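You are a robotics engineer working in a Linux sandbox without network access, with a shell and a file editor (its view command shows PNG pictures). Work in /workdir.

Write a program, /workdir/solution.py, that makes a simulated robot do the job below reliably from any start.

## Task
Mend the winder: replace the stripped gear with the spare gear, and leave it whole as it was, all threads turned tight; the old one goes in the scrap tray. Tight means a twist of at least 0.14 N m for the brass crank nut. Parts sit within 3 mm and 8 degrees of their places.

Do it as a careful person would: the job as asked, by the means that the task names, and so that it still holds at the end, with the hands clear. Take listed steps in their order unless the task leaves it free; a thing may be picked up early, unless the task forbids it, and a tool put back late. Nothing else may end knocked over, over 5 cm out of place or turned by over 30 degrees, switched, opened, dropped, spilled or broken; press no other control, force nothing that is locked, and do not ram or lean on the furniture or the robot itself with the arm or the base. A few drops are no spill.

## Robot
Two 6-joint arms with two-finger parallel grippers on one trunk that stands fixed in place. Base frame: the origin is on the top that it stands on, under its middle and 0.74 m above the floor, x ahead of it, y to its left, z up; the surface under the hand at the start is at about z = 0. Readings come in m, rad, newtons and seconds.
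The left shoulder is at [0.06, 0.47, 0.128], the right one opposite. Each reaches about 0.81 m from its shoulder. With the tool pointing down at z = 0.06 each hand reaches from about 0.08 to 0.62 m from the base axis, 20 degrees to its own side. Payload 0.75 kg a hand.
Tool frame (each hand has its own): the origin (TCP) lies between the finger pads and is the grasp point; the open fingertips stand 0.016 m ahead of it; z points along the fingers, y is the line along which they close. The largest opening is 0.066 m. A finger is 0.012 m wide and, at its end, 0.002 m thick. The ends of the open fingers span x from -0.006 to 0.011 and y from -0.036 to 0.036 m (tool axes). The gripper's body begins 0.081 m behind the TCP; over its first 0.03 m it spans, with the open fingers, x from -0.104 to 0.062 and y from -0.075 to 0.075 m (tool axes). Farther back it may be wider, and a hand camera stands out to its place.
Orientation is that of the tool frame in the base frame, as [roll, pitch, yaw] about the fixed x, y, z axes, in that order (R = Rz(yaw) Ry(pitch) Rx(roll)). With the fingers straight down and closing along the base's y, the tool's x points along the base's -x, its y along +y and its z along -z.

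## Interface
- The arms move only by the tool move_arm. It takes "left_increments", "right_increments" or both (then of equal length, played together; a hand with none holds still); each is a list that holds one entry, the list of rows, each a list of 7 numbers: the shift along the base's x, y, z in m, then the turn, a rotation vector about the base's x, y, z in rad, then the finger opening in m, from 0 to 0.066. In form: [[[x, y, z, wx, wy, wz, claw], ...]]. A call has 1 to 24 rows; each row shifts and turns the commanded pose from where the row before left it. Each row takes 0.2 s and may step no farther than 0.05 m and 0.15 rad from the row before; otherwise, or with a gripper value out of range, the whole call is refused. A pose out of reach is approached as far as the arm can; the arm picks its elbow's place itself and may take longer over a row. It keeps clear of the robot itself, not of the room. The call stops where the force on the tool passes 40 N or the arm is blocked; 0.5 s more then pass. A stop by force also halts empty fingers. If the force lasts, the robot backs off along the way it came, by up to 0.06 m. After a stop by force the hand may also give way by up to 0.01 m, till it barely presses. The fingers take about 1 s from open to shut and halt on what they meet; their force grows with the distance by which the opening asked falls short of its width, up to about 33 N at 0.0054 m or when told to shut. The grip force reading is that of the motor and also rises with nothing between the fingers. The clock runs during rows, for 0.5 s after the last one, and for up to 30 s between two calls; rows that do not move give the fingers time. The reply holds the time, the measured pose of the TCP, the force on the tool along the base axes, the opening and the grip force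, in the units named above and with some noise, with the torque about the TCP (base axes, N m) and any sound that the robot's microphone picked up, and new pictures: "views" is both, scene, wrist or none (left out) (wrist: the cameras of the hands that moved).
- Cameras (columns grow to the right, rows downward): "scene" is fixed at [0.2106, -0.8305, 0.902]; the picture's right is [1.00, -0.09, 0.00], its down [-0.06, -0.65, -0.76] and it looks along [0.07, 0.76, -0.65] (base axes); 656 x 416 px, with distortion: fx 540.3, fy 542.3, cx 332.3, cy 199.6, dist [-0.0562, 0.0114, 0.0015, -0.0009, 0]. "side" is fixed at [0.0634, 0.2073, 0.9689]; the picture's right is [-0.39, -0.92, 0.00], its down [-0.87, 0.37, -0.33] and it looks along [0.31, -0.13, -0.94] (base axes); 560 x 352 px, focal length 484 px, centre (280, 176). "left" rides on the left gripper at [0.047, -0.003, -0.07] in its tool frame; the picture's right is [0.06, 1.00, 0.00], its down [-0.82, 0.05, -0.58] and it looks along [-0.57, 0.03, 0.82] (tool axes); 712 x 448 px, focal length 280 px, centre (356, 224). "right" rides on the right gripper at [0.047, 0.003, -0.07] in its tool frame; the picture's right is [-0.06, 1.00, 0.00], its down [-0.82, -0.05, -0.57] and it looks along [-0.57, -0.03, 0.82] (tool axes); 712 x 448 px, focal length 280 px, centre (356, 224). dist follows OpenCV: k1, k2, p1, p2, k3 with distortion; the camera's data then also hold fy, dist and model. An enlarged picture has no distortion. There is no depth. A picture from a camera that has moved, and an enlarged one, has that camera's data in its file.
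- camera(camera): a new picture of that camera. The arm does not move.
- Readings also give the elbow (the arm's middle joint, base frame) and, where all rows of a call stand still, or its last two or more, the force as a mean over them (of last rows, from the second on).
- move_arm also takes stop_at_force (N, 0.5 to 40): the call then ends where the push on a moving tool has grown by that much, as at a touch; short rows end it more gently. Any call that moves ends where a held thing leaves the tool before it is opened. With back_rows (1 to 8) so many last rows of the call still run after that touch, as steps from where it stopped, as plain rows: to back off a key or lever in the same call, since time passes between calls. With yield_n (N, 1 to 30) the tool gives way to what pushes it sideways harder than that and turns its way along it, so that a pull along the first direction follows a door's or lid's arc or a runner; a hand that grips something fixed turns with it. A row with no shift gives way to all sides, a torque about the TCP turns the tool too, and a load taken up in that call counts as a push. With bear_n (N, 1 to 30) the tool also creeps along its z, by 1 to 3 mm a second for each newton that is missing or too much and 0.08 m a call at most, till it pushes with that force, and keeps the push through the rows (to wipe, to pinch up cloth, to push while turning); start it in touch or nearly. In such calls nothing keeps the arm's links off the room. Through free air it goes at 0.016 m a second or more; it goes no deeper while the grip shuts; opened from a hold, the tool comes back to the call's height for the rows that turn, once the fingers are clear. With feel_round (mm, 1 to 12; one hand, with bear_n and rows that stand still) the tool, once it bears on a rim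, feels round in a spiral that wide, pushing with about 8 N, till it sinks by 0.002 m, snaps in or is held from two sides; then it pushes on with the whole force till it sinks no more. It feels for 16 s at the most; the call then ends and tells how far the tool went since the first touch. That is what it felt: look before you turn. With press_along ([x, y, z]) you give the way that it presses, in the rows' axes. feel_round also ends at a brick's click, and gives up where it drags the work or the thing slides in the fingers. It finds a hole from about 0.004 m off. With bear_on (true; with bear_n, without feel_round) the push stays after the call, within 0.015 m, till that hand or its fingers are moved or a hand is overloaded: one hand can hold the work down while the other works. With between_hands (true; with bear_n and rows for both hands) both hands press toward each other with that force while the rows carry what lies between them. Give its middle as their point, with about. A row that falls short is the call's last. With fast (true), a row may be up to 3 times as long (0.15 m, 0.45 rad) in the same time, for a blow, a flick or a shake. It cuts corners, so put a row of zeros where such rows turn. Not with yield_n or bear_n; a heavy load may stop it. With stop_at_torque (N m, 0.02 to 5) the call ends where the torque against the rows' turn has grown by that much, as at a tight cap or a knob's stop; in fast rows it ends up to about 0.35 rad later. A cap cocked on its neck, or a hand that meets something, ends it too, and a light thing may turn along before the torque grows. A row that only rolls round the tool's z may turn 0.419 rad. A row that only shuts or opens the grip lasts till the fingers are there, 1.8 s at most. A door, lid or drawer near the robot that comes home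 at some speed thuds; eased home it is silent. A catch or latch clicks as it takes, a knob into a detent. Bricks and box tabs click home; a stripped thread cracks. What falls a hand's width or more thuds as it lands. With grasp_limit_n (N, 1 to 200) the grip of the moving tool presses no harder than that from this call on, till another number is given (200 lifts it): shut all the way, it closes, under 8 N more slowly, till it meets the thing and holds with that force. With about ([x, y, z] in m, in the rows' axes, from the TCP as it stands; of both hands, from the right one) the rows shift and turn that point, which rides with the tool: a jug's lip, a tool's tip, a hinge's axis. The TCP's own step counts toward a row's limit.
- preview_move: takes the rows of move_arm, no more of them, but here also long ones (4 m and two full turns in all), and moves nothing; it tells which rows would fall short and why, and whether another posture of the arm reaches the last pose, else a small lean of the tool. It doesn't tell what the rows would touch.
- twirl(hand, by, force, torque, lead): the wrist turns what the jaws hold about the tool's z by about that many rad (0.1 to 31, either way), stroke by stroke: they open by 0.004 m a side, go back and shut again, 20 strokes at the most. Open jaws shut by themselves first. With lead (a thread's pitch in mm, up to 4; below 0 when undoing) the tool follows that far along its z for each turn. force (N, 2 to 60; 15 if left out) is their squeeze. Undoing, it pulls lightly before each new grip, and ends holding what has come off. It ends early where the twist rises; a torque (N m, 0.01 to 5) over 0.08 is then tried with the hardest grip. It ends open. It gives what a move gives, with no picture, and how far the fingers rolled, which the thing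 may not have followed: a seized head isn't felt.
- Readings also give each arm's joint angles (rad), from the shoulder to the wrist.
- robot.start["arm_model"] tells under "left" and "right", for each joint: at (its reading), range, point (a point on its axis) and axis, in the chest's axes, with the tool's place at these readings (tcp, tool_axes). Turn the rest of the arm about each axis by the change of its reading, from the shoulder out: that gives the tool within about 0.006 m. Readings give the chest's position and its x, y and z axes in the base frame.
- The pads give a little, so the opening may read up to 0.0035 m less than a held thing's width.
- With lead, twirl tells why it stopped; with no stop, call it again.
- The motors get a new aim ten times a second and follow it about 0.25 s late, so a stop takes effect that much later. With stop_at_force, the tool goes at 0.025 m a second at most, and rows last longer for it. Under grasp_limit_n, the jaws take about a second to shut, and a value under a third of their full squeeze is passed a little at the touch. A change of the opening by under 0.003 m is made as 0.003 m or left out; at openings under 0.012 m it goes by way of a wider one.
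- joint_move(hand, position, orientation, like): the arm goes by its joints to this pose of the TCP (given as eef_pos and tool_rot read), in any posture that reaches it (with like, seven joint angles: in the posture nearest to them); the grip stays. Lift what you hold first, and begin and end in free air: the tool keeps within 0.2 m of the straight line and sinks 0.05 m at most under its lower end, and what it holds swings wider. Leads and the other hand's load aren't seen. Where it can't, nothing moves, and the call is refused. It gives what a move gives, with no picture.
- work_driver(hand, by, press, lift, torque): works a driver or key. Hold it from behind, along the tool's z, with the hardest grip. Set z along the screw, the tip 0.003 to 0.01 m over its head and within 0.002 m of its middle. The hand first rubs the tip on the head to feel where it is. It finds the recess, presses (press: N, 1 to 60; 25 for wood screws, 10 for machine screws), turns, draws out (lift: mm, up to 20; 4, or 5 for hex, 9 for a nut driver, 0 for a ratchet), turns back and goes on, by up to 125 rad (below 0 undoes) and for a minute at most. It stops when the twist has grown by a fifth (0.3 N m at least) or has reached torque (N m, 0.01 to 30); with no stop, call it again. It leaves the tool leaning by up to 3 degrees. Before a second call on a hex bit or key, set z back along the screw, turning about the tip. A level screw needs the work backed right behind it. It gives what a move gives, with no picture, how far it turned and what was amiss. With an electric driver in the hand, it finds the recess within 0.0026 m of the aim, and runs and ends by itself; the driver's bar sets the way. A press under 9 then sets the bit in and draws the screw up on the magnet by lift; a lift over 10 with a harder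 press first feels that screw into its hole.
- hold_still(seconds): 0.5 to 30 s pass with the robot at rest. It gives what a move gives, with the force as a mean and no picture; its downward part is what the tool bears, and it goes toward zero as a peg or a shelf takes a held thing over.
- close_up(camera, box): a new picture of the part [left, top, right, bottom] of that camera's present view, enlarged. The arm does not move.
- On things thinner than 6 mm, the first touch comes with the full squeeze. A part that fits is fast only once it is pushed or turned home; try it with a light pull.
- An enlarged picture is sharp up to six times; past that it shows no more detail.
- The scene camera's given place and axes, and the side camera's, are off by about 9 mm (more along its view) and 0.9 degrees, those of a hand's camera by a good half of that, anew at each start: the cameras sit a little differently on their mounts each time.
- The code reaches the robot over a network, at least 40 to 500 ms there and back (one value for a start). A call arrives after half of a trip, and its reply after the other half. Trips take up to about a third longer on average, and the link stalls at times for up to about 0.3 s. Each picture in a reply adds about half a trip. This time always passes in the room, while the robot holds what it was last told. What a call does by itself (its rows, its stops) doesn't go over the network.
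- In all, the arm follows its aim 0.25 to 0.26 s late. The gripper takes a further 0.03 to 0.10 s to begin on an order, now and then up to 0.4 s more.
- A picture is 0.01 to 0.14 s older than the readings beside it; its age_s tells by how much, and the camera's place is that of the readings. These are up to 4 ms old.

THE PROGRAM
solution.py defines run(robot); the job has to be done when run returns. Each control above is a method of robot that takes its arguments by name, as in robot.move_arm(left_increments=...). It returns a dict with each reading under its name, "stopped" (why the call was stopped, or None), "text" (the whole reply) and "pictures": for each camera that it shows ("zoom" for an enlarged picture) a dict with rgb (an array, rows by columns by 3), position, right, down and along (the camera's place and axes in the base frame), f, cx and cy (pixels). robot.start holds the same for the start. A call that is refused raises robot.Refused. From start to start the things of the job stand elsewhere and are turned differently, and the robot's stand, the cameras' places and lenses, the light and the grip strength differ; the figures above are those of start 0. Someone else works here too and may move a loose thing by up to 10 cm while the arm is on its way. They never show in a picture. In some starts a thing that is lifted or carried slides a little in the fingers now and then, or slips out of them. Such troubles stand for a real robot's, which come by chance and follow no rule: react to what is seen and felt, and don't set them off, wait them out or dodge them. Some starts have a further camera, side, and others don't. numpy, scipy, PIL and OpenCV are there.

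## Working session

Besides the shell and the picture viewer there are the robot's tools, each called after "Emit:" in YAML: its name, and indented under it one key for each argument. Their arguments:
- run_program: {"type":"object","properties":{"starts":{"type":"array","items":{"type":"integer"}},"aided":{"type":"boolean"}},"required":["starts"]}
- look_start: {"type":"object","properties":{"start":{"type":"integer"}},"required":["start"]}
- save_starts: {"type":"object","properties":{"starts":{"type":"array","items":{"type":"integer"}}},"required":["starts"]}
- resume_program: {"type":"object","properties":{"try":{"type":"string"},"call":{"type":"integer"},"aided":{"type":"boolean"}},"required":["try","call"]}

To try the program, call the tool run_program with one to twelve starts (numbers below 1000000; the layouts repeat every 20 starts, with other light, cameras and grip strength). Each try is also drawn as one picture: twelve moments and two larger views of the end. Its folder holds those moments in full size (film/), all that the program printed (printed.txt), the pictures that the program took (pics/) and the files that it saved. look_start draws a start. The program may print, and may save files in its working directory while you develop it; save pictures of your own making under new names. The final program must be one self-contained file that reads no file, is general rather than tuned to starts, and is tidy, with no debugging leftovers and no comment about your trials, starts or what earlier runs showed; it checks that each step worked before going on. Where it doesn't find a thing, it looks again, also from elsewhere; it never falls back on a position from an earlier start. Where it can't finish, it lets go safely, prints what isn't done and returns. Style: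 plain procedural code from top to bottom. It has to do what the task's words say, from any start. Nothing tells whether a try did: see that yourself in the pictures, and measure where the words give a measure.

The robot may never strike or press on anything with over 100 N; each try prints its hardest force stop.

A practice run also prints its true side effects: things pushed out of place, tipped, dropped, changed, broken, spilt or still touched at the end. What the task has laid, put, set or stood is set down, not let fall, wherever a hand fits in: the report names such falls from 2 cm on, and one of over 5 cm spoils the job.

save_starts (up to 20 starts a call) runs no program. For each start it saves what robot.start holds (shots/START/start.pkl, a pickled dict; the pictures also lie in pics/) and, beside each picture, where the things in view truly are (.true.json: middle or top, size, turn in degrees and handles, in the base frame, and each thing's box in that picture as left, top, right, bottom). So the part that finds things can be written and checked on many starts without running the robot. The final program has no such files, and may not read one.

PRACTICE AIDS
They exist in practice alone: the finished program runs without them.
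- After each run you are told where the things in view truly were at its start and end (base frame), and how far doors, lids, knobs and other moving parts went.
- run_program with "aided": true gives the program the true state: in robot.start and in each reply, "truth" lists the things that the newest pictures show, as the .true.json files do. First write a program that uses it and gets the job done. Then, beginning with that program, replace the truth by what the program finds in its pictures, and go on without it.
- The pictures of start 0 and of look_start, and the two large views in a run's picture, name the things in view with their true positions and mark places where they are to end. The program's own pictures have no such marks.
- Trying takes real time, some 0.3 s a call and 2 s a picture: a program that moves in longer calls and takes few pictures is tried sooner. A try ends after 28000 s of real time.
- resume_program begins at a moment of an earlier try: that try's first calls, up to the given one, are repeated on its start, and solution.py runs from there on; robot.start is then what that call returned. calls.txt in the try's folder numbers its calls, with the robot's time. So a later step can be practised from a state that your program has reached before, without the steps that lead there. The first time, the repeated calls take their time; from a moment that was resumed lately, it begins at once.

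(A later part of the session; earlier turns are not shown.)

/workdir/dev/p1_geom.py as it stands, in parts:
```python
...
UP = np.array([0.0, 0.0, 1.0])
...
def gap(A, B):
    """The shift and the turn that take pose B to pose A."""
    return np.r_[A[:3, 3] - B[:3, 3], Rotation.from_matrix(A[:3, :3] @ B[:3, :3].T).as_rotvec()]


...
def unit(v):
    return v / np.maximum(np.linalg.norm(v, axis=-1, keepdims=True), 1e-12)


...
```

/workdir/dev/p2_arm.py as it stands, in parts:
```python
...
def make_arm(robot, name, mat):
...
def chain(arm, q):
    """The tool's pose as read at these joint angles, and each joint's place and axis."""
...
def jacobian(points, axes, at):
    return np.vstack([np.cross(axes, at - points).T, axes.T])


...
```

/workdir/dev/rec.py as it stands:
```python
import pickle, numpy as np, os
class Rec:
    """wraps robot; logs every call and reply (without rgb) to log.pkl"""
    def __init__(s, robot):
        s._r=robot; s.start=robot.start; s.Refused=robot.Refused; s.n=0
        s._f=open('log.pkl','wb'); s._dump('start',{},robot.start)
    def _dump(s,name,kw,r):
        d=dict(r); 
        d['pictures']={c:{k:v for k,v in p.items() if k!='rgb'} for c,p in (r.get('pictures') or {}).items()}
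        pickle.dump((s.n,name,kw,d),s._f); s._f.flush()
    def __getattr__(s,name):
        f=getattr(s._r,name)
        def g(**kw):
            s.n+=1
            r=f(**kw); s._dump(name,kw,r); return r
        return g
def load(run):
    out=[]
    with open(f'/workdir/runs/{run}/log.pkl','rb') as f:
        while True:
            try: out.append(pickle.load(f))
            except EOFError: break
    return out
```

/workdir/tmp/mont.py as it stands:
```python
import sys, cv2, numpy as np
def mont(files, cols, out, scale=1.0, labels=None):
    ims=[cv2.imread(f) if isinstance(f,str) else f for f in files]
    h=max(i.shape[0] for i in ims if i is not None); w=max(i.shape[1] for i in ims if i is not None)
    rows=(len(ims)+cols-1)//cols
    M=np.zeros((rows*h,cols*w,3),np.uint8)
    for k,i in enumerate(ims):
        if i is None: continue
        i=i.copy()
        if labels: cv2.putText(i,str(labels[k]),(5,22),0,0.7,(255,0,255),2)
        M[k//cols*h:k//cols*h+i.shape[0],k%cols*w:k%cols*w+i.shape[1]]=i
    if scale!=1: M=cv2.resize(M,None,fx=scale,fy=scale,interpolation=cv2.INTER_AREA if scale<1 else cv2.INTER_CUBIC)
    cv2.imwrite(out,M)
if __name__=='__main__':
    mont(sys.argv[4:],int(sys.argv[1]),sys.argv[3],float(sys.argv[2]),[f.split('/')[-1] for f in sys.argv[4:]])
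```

```bash
cd /workdir/dev && python3 -c "
import pickle,numpy as np
D=pickle.load(open('/workdir/runs/012_start14/D.pkl','rb'))
f=lambda v:' '.join(f'{x*1000:5.1f}' for x in v)
q0=D[0][2][0][1]
for t,s,A in D:
    qc,q,qe,F,M=A[0]
    print(f'{t:5s}{s:6.1f}',f'{(qc-q0)[np.argmax(abs(qc-D[0][2][0][0]))]*1e3:4.0f}','|',f(q-q0),'|',F)
"
```

```text
start   0.0    0 |   0.0   0.0   0.0   0.0   0.0   0.0 | [1.4, 0.1, 0.7]
hold    1.1    0 |   0.3   0.2  -0.2   0.0   0.0   0.3 | [0.9, -2.2, 3.1]
hold    2.2    0 |   0.3   0.2  -0.2   0.0   0.0   0.3 | [0.3, -1.9, 2.3]
hold    3.3    0 |  -0.9  -0.6   0.6   1.7  -1.2  -0.2 | [0.1, -1.4, 2.5]
hold    4.4    0 |  -1.1  -0.4   0.8   1.7  -1.5  -0.4 | [0.5, -2.4, 2.0]
hold    5.5    0 |  -1.1  -0.4   0.8   1.7  -1.5  -0.4 | [0.1, -1.6, 1.0]
hold    6.7    0 |  -1.1  -0.4   0.8   1.7  -1.5  -0.4 | [1.0, -1.0, 2.8]
hold    7.8    0 |  -1.1  -0.4   0.8   1.7  -1.5  -0.4 | [-0.3, -0.3, 1.4]
hold    8.9    0 |  -1.1  -0.4   0.8   1.7  -1.5  -0.4 | [-0.3, -0.7, 0.8]
still   9.7    0 |  -1.3  -0.2   0.5   1.7  -1.5  -0.6 | [0.8, -1.1, 1.0]
still  10.5    0 |  -1.3  -0.2   0.5   1.7  -1.5  -0.6 | [0.5, -1.2, 1.7]
still  11.3    0 |  -0.9  -0.7   1.1   1.1  -2.3  -0.5 | [-0.5, -0.6, 0.5]
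still  12.2    0 |  -0.9  -0.7   1.1   1.1  -2.3  -0.5 | [0.3, -0.7, 1.1]
still  13.0    0 |  -0.9  -0.7   1.1   1.1  -2.3  -0.5 | [-0.6, -0.3, 1.3]
still  13.8    0 |  -0.9  -0.7   1.1   1.1  -2.3  -0.5 | [0.2, -0.8, 1.1]
still  14.6    0 |  -0.9  -0.7   1.1   1.1  -2.3  -0.5 | [0.8, -0.6, 1.8]
still  15.5    0 |  -0.9  -0.7   1.1   1.1  -2.3  -0.5 | [1.3, -0.1, 0.7]
j0     16.3    2 |  -0.9  -0.7   1.1   1.1  -2.3  -0.5 | [0.5, 0.0, -1.6]
j0     17.1    4 |  -0.9  -0.7   1.1   1.1  -2.3  -0.5 | [0.7, 0.7, -1.1]
j0     17.9    6 |   2.4  -0.8   0.8   1.1  -2.0   1.6 | [4.9, -1.9, 5.6]
j0     18.7    8 |   2.3  -1.4   1.7   1.7  -1.5  -0.2 | [-0.4, 2.1, -2.7]
j0     19.6   10 |   2.6  -1.5   1.5   1.7  -1.2   0.0 | [-2.2, 3.3, -4.6]
j0     20.4   12 |   2.9  -1.2   0.8   1.7  -0.8  -1.7 | [-2.1, 2.2, -6.2]
j0     21.2   14 |   6.6  -1.2   0.2   1.7  -0.1  -0.9 | [-2.1, 2.4, -5.0]
j0     22.0   16 |   7.4  -1.0  -0.4   1.7   0.3  -4.1 | [1.8, -0.2, 3.0]
j0     22.9   18 |   7.4  -1.1   0.0   1.7  -0.1  -4.1 | [1.2, -0.5, 3.3]
j0     23.7   20 |  12.5  -1.5   0.7   1.7  -0.5  -2.1 | [-1.1, 2.3, -0.8]
j0     24.5   22 |  12.5  -1.5   0.7   1.7  -0.5  -2.1 | [-1.2, 2.4, -1.0]
j0     25.3   24 |  12.4  -1.9   1.2   2.2  -3.3  -4.0 | [3.4, -2.0, 4.7]
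j0     26.1   22 |  13.3  -1.3   0.6   1.7  -0.5  -5.3 | [-4.9, 3.9, -8.5]
j0     27.0   20 |  13.3  -1.2   0.1   1.7  -0.1  -8.3 | [-3.6, 3.3, -5.4]
j0     27.8   18 |  12.9  -1.7   0.3   3.4  -0.9  -4.0 | [1.4, -1.9, 3.9]
j0     28.6   16 |   9.8  -0.7  -0.4   4.7   0.3  -5.7 | [0.7, -0.8, 2.7]
j0     29.4   14 |  10.6  -1.8   0.7   3.4  -1.3  -5.3 | [0.7, -2.0, 1.6]
j0     30.3   12 |   8.4  -1.2   0.2   3.4  -1.3  -3.5 | [0.0, -1.5, 1.7]
j0     31.1   10 |   8.4  -1.2   0.2   3.4  -1.3  -3.5 | [-0.2, -0.8, 1.4]
j0     31.9    8 |  11.9  -0.1  -1.0  -3.0   0.6   4.6 | [-2.0, 3.9, -6.0]
j0     32.7    6 |  11.8  -0.4  -1.0  -3.6   0.2   4.3 | [-2.8, 3.0, -6.6]
j0     33.6    4 |  11.8  -0.4  -1.0  -3.6   0.2   4.3 | [-1.2, -0.3, 0.7]
j0     34.4    2 |  11.8  -0.4  -1.0  -3.6   0.2   4.3 | [-1.1, -0.4, 0.1]
j0     35.2    0 |   4.1  -0.4  -2.1  -2.1   1.5   2.2 | [0.2, -1.1, 1.6]
j2     36.0    2 |   4.1  -0.4  -2.1  -2.1   1.5   2.2 | [2.3, -1.7, 2.5]
j2     36.9    4 |   4.1  -0.5  -1.6  -2.1   1.1   2.2 | [1.7, -2.4, 3.0]
j2     37.7    6 |   3.8  -0.8  -0.9  -2.1   0.8   1.9 | [1.4, -1.2, 2.9]
j2     38.5    8 |   0.9  -0.7   1.1  -0.9   0.2   0.6 | [4.9, -4.5, 10.2]
j2     39.3   10 |   1.1  -0.3   6.8  -1.8  -0.3   1.4 | [6.0, -4.6, 10.8]
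j2     40.1   12 |   1.3  -1.1   9.0  -1.8  -1.7   1.6 | [0.8, -1.7, 2.1]
j2     41.0   14 |   0.5  -0.1   9.4  -0.5  -1.5   1.3 | [5.2, -3.0, 9.8]
j2     41.8   16 |   1.1  -0.2  11.0  -1.6  -1.0   0.3 | [5.4, -4.2, 9.9]
j2     42.6   18 |   2.2  -0.4  12.6  -3.3  -1.3   1.9 | [4.6, -4.5, 9.0]
j2     43.4   20 |   0.2  -1.1  16.1  -1.2  -3.1  -0.3 | [5.1, -3.2, 9.2]
j2     44.3   22 |   0.7   0.1  16.1  -1.7  -1.4   0.0 | [4.8, -3.9, 9.3]
j2     45.1   24 |   0.9  -0.6  18.3  -0.4  -1.2   0.7 | [5.5, -4.0, 9.4]
j2     45.9   22 |   1.6  -0.4  19.8  -1.5  -1.1   0.7 | [-0.3, 0.1, -0.1]
j2     46.7   20 |   0.4  -0.3  20.9  -1.5  -2.1  -0.5 | [-1.0, 0.0, -0.5]
j2     47.7   18 |   0.6  -0.0  20.3  -2.0   1.0   0.8 | [-6.7, 4.2, -10.9]
j2     48.5   16 |   0.0  -0.8  20.6  -0.3   0.2  -0.2 | [-5.0, 2.9, -6.8]
j2     49.3   14 |   0.1  -0.1  19.2  -0.3   0.9  -0.2 | [-4.6, 1.7, -5.7]
j2     50.1   12 |   0.7  -0.7  19.5  -1.5  -0.4   0.0 | [-3.7, 2.9, -5.0]
j2     51.0   10 |   1.0   1.0  16.7   1.5   1.1   1.3 | [-2.0, 2.6, -4.3]
j2     51.8    8 |   0.9  -0.4  17.3   2.0  -0.9   2.3 | [-3.9, 4.0, -5.7]
j2     52.6    6 |   0.1  -1.3  15.7   1.5  -0.6   1.4 | [-7.3, 3.9, -11.0]
j2     53.4    4 |  -1.4  -0.5   8.4   1.8  -0.5   1.2 | [-7.4, 4.8, -12.6]
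j2     54.3    2 |  -1.5   1.1   5.8   1.4   3.4   1.0 | [-7.8, 5.1, -13.2]
j2     55.1    0 |  -1.0  -0.6   7.5  -1.2   0.1   0.6 | [1.8, -0.3, 0.2]
j4     55.9    2 |  -0.3  -1.0   7.8  -1.8  -0.7   1.0 | [-3.9, 0.8, -7.5]
j4     56.8    4 |  -0.3  -0.7   6.8  -1.8   0.1   1.0 | [-3.2, 0.1, -6.9]
j4     57.6    6 |  -0.1  -0.7   6.1  -1.8   0.8   1.3 | [-3.1, 3.3, -7.5]
j4     58.4    8 |  -0.1  -0.6   5.6  -1.8   1.1   1.3 | [-2.5, 2.0, -6.0]
j4     59.2   10 |  -0.4  -0.7   5.4  -1.6   5.0   1.0 | [-4.9, 4.1, -8.7]
j4     60.0   12 |  -0.2  -0.7   4.7  -1.6   5.8   1.2 | [-2.9, 3.8, -7.9]
j4     60.9   14 |   0.1  -0.8   4.5  -1.6   6.1   0.2 | [-1.9, 2.4, -4.7]
j4     61.7   16 |   0.5  -0.3   2.3  -1.7  12.8   1.8 | [-5.0, 3.7, -10.0]
j4     62.6   18 |   1.5  -0.4   1.0  -2.8  16.2   2.3 | [-7.3, 4.5, -11.4]
j4     63.4   20 |   1.5  -0.3   0.5  -2.8  16.6   2.3 | [-4.1, 3.3, -5.8]
j4     64.4   22 |   0.4  -0.5   0.4  -1.5  18.5   1.7 | [-4.8, 1.9, -7.0]
j4     65.2   24 |   0.7  -0.2  -0.3  -1.5  18.9   2.0 | [0.1, -0.2, -2.3]
j4     66.0   22 |   0.9  -0.4  -0.1  -1.5  18.9   2.2 | [1.3, 0.3, -0.2]
j4     66.8   20 |   0.9  -0.4  -0.1  -1.5  18.9   2.2 | [-2.1, 2.9, -4.3]
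j4     67.7   18 |   0.8   0.9  -1.7  -0.2  20.8   1.6 | [-1.1, 2.1, -1.6]
j4     68.5   16 |   1.7  -0.2  -0.7  -1.5  19.2   2.0 | [0.9, -1.4, 1.7]
j4     69.3   14 |   1.7  -0.2  -0.7  -1.5  19.2   2.0 | [0.9, -0.8, 1.4]
j4     70.1   12 |   1.7  -0.2  -0.7  -1.5  19.2   2.0 | [-6.6, 4.6, -9.1]
j4     71.0   10 |   0.5   0.8  -3.1   0.9  15.4   0.6 | [0.4, -0.9, 2.1]
j4     71.8    8 |   0.3  -0.3  -1.8   1.4  12.3   0.6 | [1.0, -1.8, 4.2]
j4     72.6    6 |  -1.5  -0.5  -0.8   1.4  11.6   1.0 | [-0.1, -2.0, 2.2]
j4     73.4    4 |  -1.5  -0.5  -0.8   1.4  11.6   1.0 | [-2.2, 0.7, -0.9]
j4     74.2    2 |  -1.7  -0.2  -1.1   1.4  11.6   0.8 | [-1.0, -0.3, -0.5]
j4     75.1    0 |  -2.7  -0.5  -0.9  -0.9   2.0   0.9 | [1.1, 0.2, 3.1]
j1     75.9    3 |  -0.8  -1.2  -0.2  -1.0  -1.6   0.8 | [-2.8, 1.7, -2.7]
j1     76.7    6 |  -0.8  -1.4   0.3  -1.0  -1.9   0.8 | [-1.5, 1.7, 1.3]
j1     77.5    9 |  -0.7  -0.9  -0.2  -1.0  -1.9   0.9 | [-4.4, 3.4, -3.4]
j1     78.4   12 |   0.8   3.6  -0.7  -2.6  -1.1   1.8 | [-4.9, 3.2, -6.8]
j1     79.2   15 |   0.7   6.7  -1.4  -3.0  -0.8   1.5 | [-5.5, 4.7, -5.4]
j1     80.0   18 |  -0.1  11.4  -2.6  -2.2   0.1   1.0 | [-5.7, 3.8, -6.4]
j1     80.9   21 |   0.1  11.8  -1.6  -2.2  -1.3   1.2 | [-4.2, 3.6, -2.1]
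j1     81.7   24 |   2.6  20.2  -3.2  -2.1   0.6   1.5 | [-7.0, 5.8, -9.5]
j1     82.5   27 |   3.8  20.2  -3.3  -2.1   0.6   2.8 | [-0.4, 1.8, -0.1]
j1     83.3   30 |   3.2  24.3  -2.4  -1.5   1.5   3.3 | [-7.9, 6.2, -9.5]
j1     84.2   33 |   3.5  24.5  -2.6  -1.5   1.5   3.6 | [-1.2, 0.9, 3.5]
j1     85.0   36 |   3.2  25.2  -2.7  -1.9  -1.4   3.1 | [-0.3, -2.5, 5.9]
j1     85.8   39 |   2.6  28.1  -2.1  -0.8  -1.8   4.1 | [-4.9, 0.7, -0.4]
j1     86.7   42 |   3.3  31.7  -2.5  -3.0  -1.0   4.0 | [-6.3, 3.2, -4.6]
j1     87.6   45 |   2.5  34.9  -2.2  -2.2  -0.1   3.4 | [-2.2, 1.0, 0.6]
j1     88.4   48 |   1.3  36.8  -1.7  -1.6  -1.7   2.3 | [-4.2, 0.4, 0.7]
j1     89.3   45 |   1.9  37.5  -1.7  -2.5  -1.8   2.7 | [-4.8, 3.1, -4.9]
j1     90.1   42 |   1.9  37.5  -1.7  -2.5  -1.8   2.7 | [-5.1, 3.2, -4.0]
j1     90.9   39 |  -0.1  37.3  -1.5  -2.5  -1.8   2.6 | [-2.7, -0.5, -0.1]
j1     91.7   36 |  -1.0  38.0  -2.5  -1.2   0.1   2.2 | [-1.9, -0.5, -2.6]
j1     92.6   33 |  -0.7  38.2  -2.7  -1.2   0.1   2.4 | [-2.1, 0.0, -5.4]
j1     93.4   30 |  -0.7  38.3  -3.2  -1.2   0.5   2.4 | [0.6, -1.6, -1.5]
j1     94.2   27 |  -3.3  37.0  -2.5  -1.0   3.3  -2.1 | [0.7, 0.1, -2.0]
j1     95.0   24 |  -3.8  37.8  -3.3   0.9   4.3  -5.1 | [3.0, -4.8, 4.2]
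j1     95.9   21 |  -5.8  36.9  -2.7   2.5   3.5  -8.6 | [4.7, -5.1, 3.9]
j1     96.7   18 |  -3.1  34.1  -2.7  -2.1   2.0  -7.4 | [9.8, -6.9, 7.9]
j1     97.5   15 |  -2.9  33.8  -2.4  -2.0   2.0  -7.2 | [8.4, -5.2, 4.3]
j1     98.4   12 |   1.0  30.4  -2.5  -2.0   1.9  -3.2 | [11.0, -5.7, 7.6]
j1     99.2    9 |  -1.7  28.2  -1.7   1.4   1.0  -4.6 | [8.2, -6.3, 6.9]
j1    100.0    6 |  -2.4  28.1  -1.6   1.3   0.9  -5.4 | [6.4, -6.1, 4.2]
j1    101.0    3 |  -3.1  22.9  -1.6  -0.9   1.6  -4.8 | [8.3, -5.8, 6.9]
j1    101.9    0 |  -2.9  21.4  -1.6   0.8   1.8  -6.0 | [7.8, -5.2, 5.9]
j1    102.7   -3 |  -2.6  15.0  -0.4   0.5  -0.1  -5.7 | [11.5, -6.9, 10.7]
j1    103.5   -6 |   3.6  10.0   0.7  -2.5  -0.3  -2.5 | [10.4, -5.2, 5.4]
j1    104.3   -9 |   4.4   8.2  -0.0   0.2   0.4   5.4 | [8.5, -5.9, 6.2]
j1    105.2  -12 |   2.6   2.6  -0.5  -1.3   1.2   4.1 | [10.9, -6.6, 10.2]
hold  106.3  -12 |   2.5   2.0   0.5  -1.3   0.9   4.0 | [8.6, -6.7, 6.9]
hold  107.4  -12 |   2.4   1.6   0.9  -1.3   0.9   3.9 | [8.8, -6.3, 7.7]
hold  108.5  -12 |   3.5   0.3   2.3  -2.5  -0.7   4.5 | [7.4, -5.6, 7.8]
hold  109.7  -12 |   3.2   0.1   2.4  -2.5  -0.7   4.3 | [7.8, -4.7, 6.4]
hold  110.8  -12 |   3.4  -0.1   2.2  -2.5  -0.4   4.5 | [6.9, -4.9, 7.2]
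hold  111.9  -12 |   3.3  -0.5   2.7  -2.5  -0.4   4.4 | [6.6, -4.6, 4.8]
hold  113.0  -12 |   3.3  -0.5   2.7  -2.5  -0.4   4.4 | [7.1, -4.9, 5.3]
hold  114.1  -12 |   2.5  -0.5   2.3  -2.6  -0.0   3.6 | [7.0, -4.5, 4.7]
still 115.0  -12 |   2.5  -0.5   2.3  -2.6  -0.0   3.6 | [6.5, -5.1, 3.2]
still 115.8  -12 |   2.2  -2.7   4.1  -2.1  -2.5   3.4 | [5.8, -3.9, 4.7]
still 116.6  -12 |   2.2  -2.7   4.1  -2.1  -2.5   3.4 | [5.9, -3.6, 3.4]
still 117.4  -12 |   2.4  -2.8   3.9  -2.1  -2.1   3.6 | [5.2, -3.6, 3.9]
still 118.3  -12 |   2.1  -3.0   4.1  -2.1  -2.1   3.3 | [6.0, -3.9, 2.8]
still 119.1  -12 |   2.1  -3.0   4.1  -2.1  -2.1   3.3 | [4.7, -2.9, 2.4]
still 119.9  -12 |   2.3  -3.2   3.9  -2.1  -1.7   3.5 | [4.7, -3.2, 3.6]
still 120.7  -12 |   2.3  -3.2   3.9  -2.1  -1.7   3.5 | [4.4, -3.5, 3.1]
```

```bash
cd /workdir/dev && python3 -c "
import pickle,numpy as np
from rec import load
L=load('012_start14')
D=pickle.load(open('/workdir/runs/012_start14/D.pkl','rb'))
f=lambda v:' '.join(f'{x*1000:4.0f}' for x in v)
g=lambda v:' '.join(f'{x*1000:5.1f}' for x in v)
q0=D[0][2][0][1]
for (t,s,A),l in list(zip(D,L))[::1]:
    qc,q,qe,F,M=A[0]; r=l[3]
    if s<56 and s>12: print(f'{t:5s}',f'{(qc-q0)[np.argmax(abs(qc-D[0][2][0][0]))]*1e3:3.0f}','|',f(qe-D[0][2][0][2]),'|',g(np.array(r['left_eef_pos'])-L[0][3]['left_eef_pos']),'|',r['left_tool_rot'],g(np.array(r['left_elbow'])-L[0][3]['left_elbow']))
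print(L[5][3]['left_joint angles'],L[5][3]['left_eef_pos'],L[5][3].keys())
"
```

```text
still   0 |   -2    0    2    2   -2    0 |   0.2  -0.1  -0.1 | [3.138, -0.004, -3.142]   0.0   0.0   0.0
still   0 |   -2    0    2    2   -2    0 |   0.2  -0.1  -0.1 | [3.138, -0.004, -3.142]   0.0   0.0   0.0
still   0 |   -2    0    2    2   -2    0 |   0.2  -0.1  -0.1 | [3.138, -0.004, -3.142]   0.0   0.0   0.0
still   0 |   -2    0    2    2   -2    0 |   0.2  -0.1  -0.1 | [3.138, -0.004, -3.142]   0.0   0.0   0.0
still   0 |   -2    0    2    2   -2    0 |   0.2  -0.1  -0.1 | [3.138, -0.004, -3.142]   0.0   0.0   0.0
j0      2 |   -2    0    2    2   -2    0 |   0.2  -0.1  -0.1 | [3.138, -0.004, -3.142]   0.0   0.0   0.0
j0      4 |   -2    0    2    2   -2    0 |   0.2  -0.1  -0.1 | [3.138, -0.004, -3.142]   0.0   0.0   0.0
j0      6 |    2    0    2    2   -2    2 |  -0.4  -0.8   0.0 | [3.138, -0.004, 3.14]   0.0   0.0   0.0
j0      8 |    2    0    2    2    0    0 |  -0.7  -0.7  -0.1 | [3.138, -0.005, 3.138]   0.0   0.0   0.0
j0     10 |    4    0    2    2    0    0 |  -0.8  -0.7   0.0 | [3.138, -0.005, 3.138]   0.0   0.0   0.0
j0     12 |    4    0    2    2    0    0 |  -0.8  -0.8   0.1 | [3.138, -0.005, 3.136]   0.0   0.0   0.0
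j0     14 |    7    0    2    2    0    0 |  -1.5  -1.6   0.3 | [3.138, -0.005, 3.133]   0.0   0.0   0.0
j0     16 |    7    0    2    4    0   -3 |  -1.6  -1.8   0.4 | [3.138, -0.005, 3.129]   0.0   0.0   0.0
j0     18 |    7    0    2    4    0   -3 |  -1.6  -1.8   0.3 | [3.138, -0.005, 3.129]   0.0   0.0   0.0
j0     20 |   12    0    2    4    0   -3 |  -2.5  -2.9   0.2 | [3.138, -0.005, 3.126]   0.0   0.0   0.0
j0     22 |   12    0    2    4    0   -3 |  -2.5  -2.9   0.2 | [3.138, -0.005, 3.126]   0.0   0.0   0.0
j0     24 |   12    0    2    4   -4   -3 |  -2.2  -3.2   0.2 | [3.14, -0.003, 3.124]   0.0   0.0   0.0
j0     22 |   12    0    2    4   -2   -7 |  -2.6  -3.1   0.2 | [3.138, -0.005, 3.122]   0.0   0.0   0.0
j0     20 |   12    0    0    4    0   -8 |  -2.6  -3.1   0.3 | [3.138, -0.005, 3.119]   0.0   0.0   0.0
j0     18 |   12    0    0    4    0   -5 |  -2.7  -3.3   0.4 | [3.14, -0.005, 3.123]   0.0   0.0   0.0
j0     16 |   11    0    0    5    0   -5 |  -2.3  -2.8   0.3 | [3.14, -0.007, 3.124]   0.0   0.0   0.0
j0     14 |   11    0    0    5    0   -5 |  -2.3  -2.8   0.3 | [3.14, -0.005, 3.124]   0.0   0.0   0.0
j0     12 |    9    0    0    5    0   -5 |  -1.8  -2.4   0.3 | [3.14, -0.005, 3.128]   0.0   0.0   0.0
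j0     10 |    7    0    0    5   -2   -5 |  -1.8  -2.4   0.3 | [3.14, -0.005, 3.128]   0.0   0.0   0.0
j0      8 |   11    0    0   -1    0    4 |  -1.7  -2.2   0.3 | [3.134, -0.003, 3.135]   0.0   0.0   0.0
j0      6 |   11    0    0   -1    0    4 |  -1.6  -2.1   0.4 | [3.134, -0.002, 3.135]   0.0   0.0   0.0
j0      4 |   11    0    0   -1    0    4 |  -1.6  -2.1   0.4 | [3.134, -0.002, 3.135]   0.0   0.0   0.0
j0      2 |   11    0    0   -1    0    4 |  -1.6  -2.1   0.4 | [3.134, -0.002, 3.135]   0.0   0.0   0.0
j0      0 |    5    0    0   -1    0    2 |  -0.6  -0.5   0.7 | [3.135, -0.003, 3.14]   0.0   0.0   0.0
j2      2 |    4    0    0   -1    0    2 |  -0.6  -0.5   0.7 | [3.135, -0.003, 3.14]   0.0   0.0   0.0
j2      4 |    4    0    0   -1    0    2 |  -0.6  -0.5   0.6 | [3.135, -0.003, 3.14]   0.0   0.0   0.0
j2      6 |    4    0    0   -1    0    2 |  -0.6  -0.4   0.5 | [3.135, -0.003, 3.14]   0.0   0.0   0.0
j2      8 |    2    0    2   -1    0    2 |  -0.3   0.1  -0.1 | [3.135, -0.005, -3.142]   0.0   0.0   0.0
j2     10 |    2    0    9   -1   -2    2 |  -0.5   0.4  -1.8 | [3.131, -0.009, -3.141]   0.0   0.0   0.0
j2     12 |    2    0    9   -1   -2    2 |  -0.6   0.4  -2.2 | [3.131, -0.009, -3.141]   0.0   0.0   0.0
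j2     14 |    2    0   10   -1   -2    2 |  -0.5   0.3  -2.6 | [3.131, -0.011, -3.141]   0.0   0.0   0.0
j2     16 |    2    0   12   -1   -2    2 |  -0.7   0.5  -3.0 | [3.129, -0.012, 3.141]   0.0   0.0   0.0
j2     18 |    2    0   14   -1   -2    2 |  -0.8   0.6  -3.4 | [3.127, -0.012, -3.141]   0.0   0.0   0.0
j2     20 |    2    0   16   -1   -2    2 |  -0.8   0.8  -4.2 | [3.128, -0.014, -3.142]   0.0   0.0   0.0
j2     22 |    2    0   17   -1   -2    2 |  -0.9   0.8  -4.5 | [3.126, -0.016, -3.142]   0.0   0.0   0.0
j2     24 |    2    0   19   -1   -2    2 |  -1.4   0.8  -4.9 | [3.126, -0.018, -3.142]   0.0   0.0   0.0
j2     22 |    2    0   21   -1   -2    2 |  -1.5   0.9  -5.4 | [3.124, -0.019, 3.141]   0.0   0.0   0.0
j2     20 |    2    0   23   -1   -2    2 |  -1.2   1.1  -5.7 | [3.124, -0.019, 3.141]   0.0   0.0   0.0
j2     18 |    2    0   21   -1    0    2 |  -1.6   1.4  -5.6 | [3.122, -0.021, -3.141]   0.0   0.0   0.0
j2     16 |    2    0   21    0    0    2 |  -1.7   1.3  -5.5 | [3.124, -0.021, -3.142]   0.0   0.0   0.0
j2     14 |    2    0   21    0    0    2 |  -1.6   1.2  -5.3 | [3.124, -0.021, -3.142]   0.0   0.0   0.0
j2     12 |    0    0   21    0    0    2 |  -1.5   1.2  -5.2 | [3.124, -0.019, -3.142]   0.0   0.0   0.0
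j2     10 |    2    0   19    2    0    2 |  -1.6   0.5  -4.9 | [3.126, -0.021, -3.142]   0.0   0.0   0.0
j2      8 |    2    0   19    2    0    2 |  -1.6   0.4  -4.7 | [3.128, -0.019, 3.142]   0.0   0.0   0.0
j2      6 |    0    0   16    2    0    2 |  -1.5   0.7  -4.0 | [3.129, -0.017, 3.142]   0.0   0.0   0.0
j2      4 |   -2    0   10    2    0    2 |  -0.6   0.5  -2.2 | [3.133, -0.012, -3.14]   0.0   0.0   0.0
j2      2 |   -2    0    9    2    2    2 |  -0.7   0.7  -1.9 | [3.131, -0.014, -3.14]   0.0   0.0   0.0
j2      0 |    0    0    9   -1    0    2 |  -0.4   0.9  -1.9 | [3.131, -0.01, -3.14]   0.0   0.0   0.0
j4      2 |    0    0    9   -1    0    2 |  -0.4   0.8  -1.9 | [3.131, -0.009, -3.14]   0.0   0.0   0.0
[0.63, -0.19, 0.0, 1.393, 0.0, 1.946, 0.628] [0.2866, 0.305, 0.3421] dict_keys(['stopped', 'text', 'time_s', 'left_eef_pos', 'left_tool_rot', 'left_wrist_force', 'left_mean force', 'left_moment', 'left_grip_width', 'left_grasp_force', 'left_joint angles', 'left_elbow', 'right_eef_pos', 'right_tool_rot', 'right_wrist_force', 'right_mean force', 'right_moment', 'right_grip_width', 'right_grasp_force', 'right_joint angles', 'right_elbow', 'chest position', 'chest axes', 'pictures'])
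```

```bash
cd /workdir/dev && cat > an11.py <<'E'
from p2_arm import *
from util import *
from rec import load
import types
L=load('012_start14')
D=pickle.load(open('/workdir/runs/012_start14/D.pkl','rb'))
f=lambda v:' '.join(f'{x:5.0f}' for x in v)
g=lambda v:' '.join(f'{x:5.2f}' for x in v)
for hi,h in enumerate(('left',)):
  a=make_arm(types.SimpleNamespace(start=L[0][3]),h,None)
  for (t,s,A),l in list(zip(D,L)):
    qc,q,qe,F,M=A[hi]; r=l[3]; T,P,Ax=chain(a,q)
    tau=-jacobian(P,Ax,T[:3,3]).T@np.r_[F,M]
    if 14<s<37 or 75<s<106: print(f'{t:5s}',f((qc-q)*1e3),'|',g(tau))
E
python3 an11.py
```

```text
still     1     1    -1    -1     2     0 |  0.03  0.11  0.41  0.07  0.01 -0.03
still     1     1    -1    -1     2     0 |  0.22 -0.13  0.20  0.18  0.13 -0.03
j0        3     1    -1    -1     2     0 |  0.07 -0.33 -0.21  0.06  0.28  0.01
j0        5     1    -1    -1     2     0 |  0.25 -0.19 -0.14  0.20  0.19  0.02
j0        4     1    -1    -1     2    -2 |  0.34  0.32  1.86  0.29  0.84  0.04
j0        6     1    -2    -2     2     0 |  0.46  0.01 -0.47  0.34  0.12 -0.05
j0        7     2    -2    -2     1    -0 |  0.48 -0.08 -1.21  0.32 -0.33 -0.10
j0        9     1    -1    -2     1     2 |  0.17 -0.75 -1.65  0.18 -0.24 -0.02
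j0        7     1    -0    -2     0     1 |  0.23 -0.34 -1.29  0.20 -0.23 -0.04
j0        9     1     0    -2    -0     4 |  0.30  0.17  0.64  0.26 -0.03 -0.04
j0       11     1    -0    -2     0     4 |  0.15  0.34  0.72  0.16 -0.07 -0.06
j0        8     1    -1    -2     0     2 |  0.32  0.00 -0.69  0.26 -0.71  0.01
j0       10     1    -1    -2     0     2 |  0.35 -0.06 -0.79  0.27 -0.77 -0.01
j0       12     2    -1    -2     3     4 |  0.16  0.31  1.50  0.15  0.61 -0.04
j0        9     1    -1    -2     0     5 |  0.10 -0.64 -2.54  0.13 -0.84 -0.05
j0        7     1    -0    -2     0     8 |  0.18 -0.06 -1.54  0.14 -0.55 -0.05
j0        5     2    -0    -3     1     4 | -0.18  0.30  0.99 -0.04  0.15 -0.01
j0        6     1     0    -5    -0     6 | -0.02  0.25  0.56  0.03 -0.08 -0.04
j0        3     2    -1    -3     1     5 | -0.33 -0.24  0.30 -0.15  0.04 -0.00
j0        4     1    -0    -3     1     4 | -0.28  0.02  0.29 -0.13 -0.09 -0.06
j0        2     1    -0    -3     1     4 | -0.16  0.05  0.14 -0.06 -0.21 -0.05
j0       -4     0     1     3    -1    -5 |  0.47 -0.43 -1.62  0.24 -0.37  0.07
j0       -6     0     1     4    -0    -4 |  0.18 -0.58 -1.80  0.04 -0.40  0.03
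j0       -8     0     1     4    -0    -4 | -0.28  0.45  0.21 -0.23 -0.07  0.01
j0      -10     0     1     4    -0    -4 | -0.28  0.21  0.01 -0.25 -0.09  0.01
j0       -4     0     2     2    -1    -2 | -0.23 -0.04  0.21 -0.08 -0.15  0.01
j2       -4     0     4     2    -1    -2 |  0.03  0.27  1.14  0.07  0.75 -0.03
j2       -4     1     6     2    -1    -2 | -0.25  0.45  1.30 -0.12  0.76 -0.01
j4        3     1     1     1    -2    -1 |  0.19  0.28  0.51  0.05 -0.27  0.04
j1        1     4     0     1     2    -1 | -0.11  0.11 -0.89 -0.02 -0.48  0.03
j1        1     7    -0     1     2    -1 |  0.15  0.72  0.04  0.15 -0.56 -0.01
j1        1    10     0     1     2    -1 |  0.04  0.15 -1.55  0.09 -1.20  0.01
j1       -1     8     1     3     1    -2 | -0.05 -0.32 -2.09 -0.05 -0.81 -0.03
j1       -1     8     1     3     1    -2 |  0.16  0.12 -2.07  0.08 -1.32 -0.00
j1        0     7     3     2    -0    -1 | -0.07 -0.04 -2.09 -0.07 -1.02 -0.01
j1       -0     9     2     2     1    -1 |  0.11  0.53 -1.14  0.07 -1.13  0.02
j1       -3     4     3     2    -1    -1 |  0.14 -0.43 -3.13  0.09 -1.39  0.02
j1       -4     7     3     2    -1    -3 |  0.30  0.28 -0.15  0.22 -0.26  0.05
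j1       -3     6     2     1    -1    -3 |  0.11 -0.39 -3.37  0.05 -1.71 -0.01
j1       -4     9     3     1    -1    -4 | -0.02  0.91  0.41 -0.02 -0.73  0.02
j1       -3    11     3     2     1    -3 | -0.63  1.16  1.49 -0.41 -0.05  0.00
j1       -3    11     2     1     2    -4 | -0.64  0.97 -0.36 -0.42 -0.69 -0.03
j1       -3    10     2     3     1    -4 | -0.28  0.28 -1.79 -0.16 -1.19 -0.05
j1       -3    10     2     2     0    -3 | -0.10  0.63 -0.10 -0.09 -0.51 -0.04
j1       -1    11     2     2     2    -2 | -0.59  0.90 -0.22 -0.42 -0.77 -0.03
j1       -2     8     2     2     2    -3 | -0.07  0.07 -1.61 -0.02 -0.78 -0.02
j1       -2     5     2     2     2    -3 | -0.09  0.42 -1.37 -0.07 -0.82 -0.03
j1        0     2     1     2     2    -3 | -0.51  0.52 -0.05 -0.34 -0.21 -0.06
j1        1    -2     3     1    -0    -2 | -0.42 -0.11 -0.46 -0.26  0.16 -0.02
j1        1    -5     3     1    -0    -2 | -0.29 -0.87 -1.32 -0.16  0.04 -0.07
j1        1    -8     3     1    -0    -2 | -0.23 -0.38  0.07 -0.09  0.64 -0.04
j1        3   -10     2     1    -3     2 |  0.16 -0.61 -0.43  0.17  0.19 -0.02
j1        4   -14     3    -1    -4     5 | -0.53 -0.12  1.43 -0.30  0.76 -0.08
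j1        6   -16     3    -2    -3     9 | -0.35 -0.12  1.90 -0.18  1.47 -0.05
j1        3   -16     3     2    -2     7 | -0.03 -0.50  3.07 -0.09  2.02  0.08
j1        3   -19     2     2    -2     7 |  0.15 -0.77  2.19  0.05  1.95  0.05
j1       -1   -18     2     2    -2     3 |  0.45 -0.33  3.33  0.31  2.41  0.09
j1        2   -19     2    -1    -1     5 |  0.00 -0.37  2.72  0.03  1.81 -0.08
j1        2   -22     2    -1    -1     5 | -0.27 -0.61  2.02 -0.13  1.72 -0.07
j1        3   -20     2     1    -2     5 |  0.08 -0.39  2.64  0.10  1.73 -0.03
j1        3   -21     2    -1    -2     6 |  0.09 -0.46  2.35  0.11  1.65  0.02
j1        3   -18     0    -1     0     6 |  0.28 -0.06  3.95  0.14  2.33  0.05
j1       -4   -16    -1     3     0     3 |  0.48 -0.66  2.82  0.28  2.50  0.07
j1       -4   -17     0    -0    -0    -5 |  0.11 -0.72  2.42  0.14  1.77 -0.03
j1       -3   -15     0     1    -1    -4 |  0.29 -0.25  3.61  0.13  2.11  0.02
```

```bash
cd /workdir/dev && cat > an11.py <<'E'
from p2_arm import *
from util import *
from rec import load
import types
L=load('012_start14')
D=pickle.load(open('/workdir/runs/012_start14/D.pkl','rb'))
f=lambda v:' '.join(f'{x:4.0f}' for x in v)
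g=lambda v:' '.join(f'{x:4.1f}' for x in v)
A_=[make_arm(types.SimpleNamespace(start=L[0][3]),h,None) for h in ('left','right')]
for (t,s,A),l in list(zip(D,L)):
    out=f'{t:5s}'
    for hi,a in enumerate(A_):
        qc,q,qe,F,M=A[hi]; r=l[3]; T,P,Ax=chain(a,q); e=gap(T,chain(a,qc)[0])*1e3
        rad=unit((T[:3,3]-P[1])*[1,1,0]); B=np.array([rad,np.cross(UP,rad),UP])
        out+=' || '+g(B@e[:3])+' |'+f(B@e[3:])+' |'+f((q-qc)*1e3)
    if 14<s<37 or 75<s<106: print(out)
E
python3 an11.py
```

```text
still ||  0.2  0.0 -0.1 |  -1   -2    0 |  -1   -1    1    1   -2   -0 || -0.0  0.4 -0.2 |   0    2   -0 |   2    1   -0    0    1    2
still ||  0.2  0.0 -0.1 |  -1   -2    0 |  -1   -1    1    1   -2   -0 || -0.0  0.4 -0.3 |   0    2   -0 |   2    1    0    0    1    2
j0    ||  0.2  0.6 -0.1 |  -1   -2    2 |  -3   -1    1    1   -2   -0 || -0.0 -0.1 -0.3 |   0    2   -2 |  -0    1    0    0    1    2
j0    ||  0.2  1.2 -0.1 |  -1   -2    4 |  -5   -1    1    1   -2   -0 || -0.0 -0.6 -0.3 |  -0    2   -4 |  -2    1    0    0    1    2
j0    ||  0.2  0.8  0.0 |  -1   -2    5 |  -4   -1    1    1   -2    2 ||  0.1 -1.0 -0.1 |  -0   -0   -6 |  -4    0    0    0   -0    2
j0    || -0.1  1.3 -0.1 |  -2   -1    5 |  -6   -1    2    2   -2   -0 || -0.2 -0.9 -0.0 |   1    0   -4 |  -5   -1    1    1    0   -0
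j0    || -0.2  1.8  0.0 |  -2   -1    7 |  -7   -2    2    2   -1    0 ||  0.0 -0.6 -0.2 |   1   -0   -5 |  -3   -0    1    1   -1    2
j0    || -0.2  2.2  0.1 |  -2   -1    7 |  -9   -1    1    2   -1   -2 ||  0.0  0.0 -0.2 |   1   -0   -2 |  -1   -0    1    1   -1    1
j0    || -0.3  1.7  0.3 |  -2   -1    6 |  -7   -1    0    2   -0   -1 ||  0.0 -0.2 -0.2 |   1   -0   -4 |  -2   -0    1    1   -1    3
j0    || -0.2  2.1  0.4 |  -2   -1    4 |  -9   -1   -0    2    0   -4 ||  0.0  0.6 -0.1 |   1   -0   -6 |   2   -0    0    1   -0    8
j0    || -0.2  2.6  0.3 |  -2   -1    6 | -11   -1    0    2   -0   -4 ||  0.1  0.3 -0.0 |   1   -0   -6 |   0    0   -0    1   -0    6
j0    || -0.3  1.8  0.2 |  -2   -1    5 |  -8   -1    1    2   -0   -2 ||  0.1 -0.1 -0.0 |   1   -0   -8 |  -1    0   -0    1   -0    7
j0    || -0.3  2.3  0.2 |  -2   -1    7 | -10   -1    1    2   -0   -2 ||  0.0  0.2  0.0 |   1    1   -6 |   0    1   -1    1    1    6
j0    ||  0.1  2.8  0.2 |  -2   -4    7 | -12   -2    1    2   -3   -4 ||  0.0 -0.3 -0.1 |   1   -0   -7 |  -2    0    0    1   -0    5
j0    || -0.2  2.1  0.2 |  -2   -1    3 |  -9   -1    1    2   -0   -5 ||  0.0  0.3 -0.1 |   1   -0   -5 |   0    0    0    1   -0    6
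j0    || -0.2  1.6  0.3 |  -2   -1   -2 |  -7   -1    0    2   -0   -8 ||  0.0  0.8 -0.1 |   1   -0   -3 |   2    0    0    1   -0    6
j0    || -0.2  0.8  0.4 |  -3   -2   -0 |  -5   -2    0    3   -1   -4 ||  0.0  1.3 -0.2 |   1   -0   -1 |   4   -0    1    1   -1    6
j0    || -0.2  0.9  0.3 |  -4   -1   -1 |  -6   -1   -0    5    0   -6 ||  0.1  0.9 -0.2 |   1   -0    1 |   3    0    1    1   -1    2
j0    || -0.2  0.3  0.3 |  -3   -2   -3 |  -3   -2    1    3   -1   -5 ||  0.1  1.2 -0.3 |   1   -0    3 |   4    0    1    1   -1    1
j0    || -0.0  0.4  0.3 |  -3   -2   -1 |  -4   -1    0    3   -1   -4 || -0.2  1.1 -0.2 |   1    1    2 |   4   -0    1    1    0    2
j0    || -0.0 -0.2  0.3 |  -3   -2   -3 |  -2   -1    0    3   -1   -4 || -0.2  1.5 -0.3 |   1    1    4 |   5   -0    1    1   -0    2
j0    || -0.1 -0.5  0.3 |   3   -0    2 |   4   -0   -1   -3    1    5 || -0.1  0.7 -0.4 |   1    1    1 |   2   -0    1    1   -0    1
j0    || -0.0 -1.0  0.4 |   3   -1   -0 |   6   -0   -1   -4    0    4 ||  0.0  0.9 -0.4 |   1    1    3 |   3    0    1    1   -0   -0
j0    || -0.0 -1.5  0.4 |   3   -1   -2 |   8   -0   -1   -4    0    4 ||  0.0  1.2 -0.4 |   1    1    3 |   4    0    1    1   -0    1
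j0    || -0.0 -2.1  0.4 |   3   -1   -4 |  10   -0   -1   -4    0    4 || -0.1  0.0 -0.4 |   1   -0   -0 |  -1   -1    2    1   -1   -0
j0    || -0.2 -0.8  0.7 |   2   -1   -1 |   4   -0   -2   -2    1    2 || -0.1  0.4 -0.3 |   1   -0    2 |   1   -1    2    1   -1   -1
j2    || -0.0 -0.8  1.3 |   2   -3   -1 |   4   -0   -4   -2    1    2 ||  0.1  0.5  0.3 |   1   -2    2 |   1   -1   -0    1   -1   -0
j2    ||  0.2 -0.8  1.7 |   2   -5   -1 |   4   -1   -6   -2    1    2 ||  0.0  0.2  0.2 |   1   -0   -0 |  -0    0   -1    1    1    0
j4    || -0.4  0.9  0.4 |   1    1    4 |  -3   -1   -1   -1    2    1 || -1.6 -0.5 -0.8 |   1    9   -5 |  -3   -0    3    1    6    2
j1    || -0.6  0.4  1.2 |   1   -6    2 |  -1   -4   -0   -1   -2    1 || -2.1 -0.0  0.0 |   1    6   -4 |  -1   -3    2    1    6    3
j1    || -1.2  0.4  2.0 |   1   -9    2 |  -1   -7    0   -1   -2    1 || -2.2  0.1  1.0 |   1   -0   -4 |  -0   -6    1    1    5    4
j1    || -1.7  0.4  2.8 |   1  -12    2 |  -1  -10   -0   -1   -2    1 || -2.7  0.1  1.7 |   1   -3   -4 |  -0   -9    1    1    4    4
j1    || -1.5  0.3  2.6 |   2  -10    2 |   1   -8   -1   -3   -1    2 || -2.6 -0.0  1.8 |   1   -8   -4 |  -1  -11    3    1    0    3
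j1    || -1.5  0.4  2.7 |   3  -10    2 |   1   -8   -1   -3   -1    2 || -2.3  0.1  1.9 |   1   -8   -4 |  -0  -10    2    1    0    4
j1    || -1.2  0.4  2.6 |   2   -9    2 |  -0   -7   -3   -2    0    1 || -2.5  0.1  2.4 |   1  -11   -4 |  -0  -13    2    1   -1    4
j1    || -1.5  0.4  3.0 |   2  -12    2 |   0   -9   -2   -2   -1    1 || -2.8 -0.0  2.9 |   1  -12   -3 |  -1  -14    1    1    0    2
j1    || -0.6 -0.3  2.0 |   2   -6   -0 |   3   -4   -3   -2    1    1 || -2.8  0.1  2.6 |   1  -11   -3 |  -0  -13    2    1    0    3
j1    || -1.2 -0.7  2.8 |   2   -9   -0 |   4   -7   -3   -2    1    3 || -2.8 -0.0  2.5 |   1  -11   -4 |  -1  -13    3    1   -0    3
j1    || -1.2 -0.6  2.3 |   2   -7    1 |   3   -6   -2   -1    1    3 || -2.2 -0.1  1.7 |   1   -9   -3 |  -1  -11    3    1   -2    2
j1    || -1.8 -0.7  3.2 |   2  -10    1 |   4   -9   -3   -1    1    4 || -1.6  0.2  1.1 |   1   -6   -3 |  -0   -8    3    1   -1    3
j1    || -1.7 -0.6  3.8 |   2  -15    1 |   3  -11   -3   -2   -1    3 || -1.5  0.2  1.3 |   1   -6   -1 |  -0   -7    2    1   -1    1
j1    || -1.6 -0.6  3.7 |   1  -15    2 |   3  -11   -2   -1   -2    4 || -1.3  0.2  1.2 |   1   -5   -2 |  -0   -6    1    1    0    2
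j1    || -1.7 -0.4  3.7 |   3  -14    2 |   3  -10   -2   -3   -1    4 || -1.6  0.2  1.9 |   1   -7   -1 |  -0   -8    0    1    1    1
j1    || -1.8 -0.3  3.5 |   2  -12    2 |   3  -10   -2   -2   -0    3 || -2.1  0.1  2.1 |   1   -8   -1 |  -0  -10    1    1    1    1
j1    || -1.7 -0.1  3.7 |   2  -15    2 |   1  -11   -2   -2   -2    2 || -2.0 -0.2  2.2 |   1   -9   -2 |  -2  -10    1    1   -0    1
j1    || -1.0 -0.1  2.6 |   2  -11    2 |   2   -8   -2   -2   -2    3 || -1.3 -0.3  1.3 |   1   -4   -3 |  -2   -5    0    1    1    1
j1    || -0.4 -0.1  1.8 |   2   -8    2 |   2   -5   -2   -2   -2    3 || -0.6 -0.5  0.7 |   1   -1   -3 |  -3   -2   -1    1    2    0
j1    ||  0.2  0.5  0.9 |   2   -5    4 |  -0   -2   -1   -2   -2    3 || -0.1 -0.5 -0.2 |   1    2   -3 |  -3    1   -0    1    1    0
j1    ||  0.6  0.5  0.1 |   1   -0    4 |  -1    2   -3   -1    0    2 ||  0.6 -0.5 -0.9 |   1    3   -3 |  -3    3    1    1   -1    1
j1    ||  1.3  0.4 -0.7 |   1    3    4 |  -1    5   -3   -1    0    2 ||  0.9  0.1 -1.6 |   1    8   -2 |  -1    6   -0    1    2    2
j1    ||  1.9  0.4 -1.5 |   1    6    4 |  -1    8   -3   -1    0    2 ||  1.5  0.1 -2.1 |   1   11   -2 |  -1   10   -1    1    2    2
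j1    ||  1.7  1.1 -2.2 |   1   11    2 |  -3   10   -2   -1    3   -2 ||  2.1  0.1 -2.8 |   1   14   -2 |  -1   13   -1    1    2    2
j1    ||  2.3  0.9 -3.0 |  -1   15   -2 |  -4   14   -3    1    4   -5 ||  2.3  0.1 -3.5 |   1   17   -2 |  -1   15   -0    1    3    2
j1    ||  2.8  1.2 -3.8 |  -3   17   -4 |  -6   16   -3    2    3   -9 ||  2.5  0.0 -3.8 |   1   21   -4 |  -1   17   -2    1    5    3
j1    ||  3.2  1.3 -3.8 |   2   15   -4 |  -3   16   -3   -2    2   -7 ||  3.2 -0.1 -3.7 |   1   16   -3 |  -1   16   -1    1    1    2
j1    ||  3.7  1.2 -4.7 |   2   18   -4 |  -3   19   -2   -2    2   -7 ||  3.6 -0.1 -4.5 |   1   19   -3 |  -1   19   -1    1    1    2
j1    ||  3.7  0.1 -4.5 |   2   18   -4 |   1   18   -2   -2    2   -3 ||  3.8 -0.2 -4.5 |   1   20   -3 |  -2   20   -2    1    1    2
j1    ||  4.0  0.2 -5.0 |  -1   18   -3 |  -2   19   -2    1    1   -5 ||  2.5 -0.2 -3.3 |   1   14   -3 |  -2   13    0    1    0    2
j1    ||  4.6  0.4 -5.8 |  -1   21   -3 |  -2   22   -2    1    1   -5 ||  3.0 -0.2 -4.1 |   1   17   -3 |  -2   16    0    1    0    2
j1    ||  4.0  1.0 -5.2 |   1   20   -1 |  -3   20   -2   -1    2   -5 ||  3.4 -0.2 -4.6 |   1   20   -3 |  -2   19    0    1    1    2
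j1    ||  4.3  0.7 -5.6 |  -1   22   -3 |  -3   21   -2    1    2   -6 ||  3.7 -0.2 -4.6 |   1   22   -3 |  -2   21   -2    1    3    2
j1    ||  3.9  0.6 -4.9 |  -1   17   -3 |  -3   18   -0    1   -0   -6 ||  2.3 -0.2 -3.2 |   1   14   -5 |  -2   13    1    1    1    4
j1    ||  3.4 -0.5 -4.7 |   2   16   -5 |   4   16    1   -3   -0   -3 ||  2.7 -0.2 -3.9 |   1   17   -5 |  -2   15    1    1    1    4
j1    ||  3.6 -1.2 -4.8 |  -0   18    1 |   4   17   -0    0    0    5 ||  3.2 -0.3 -4.7 |   1   20   -5 |  -2   18    1    1    1    3
j1    ||  2.9 -0.5 -3.9 |   1   15    2 |   3   15   -0   -1    1    4 ||  3.8 -0.3 -5.2 |   1   23   -5 |  -2   21    1    1    2    3
```

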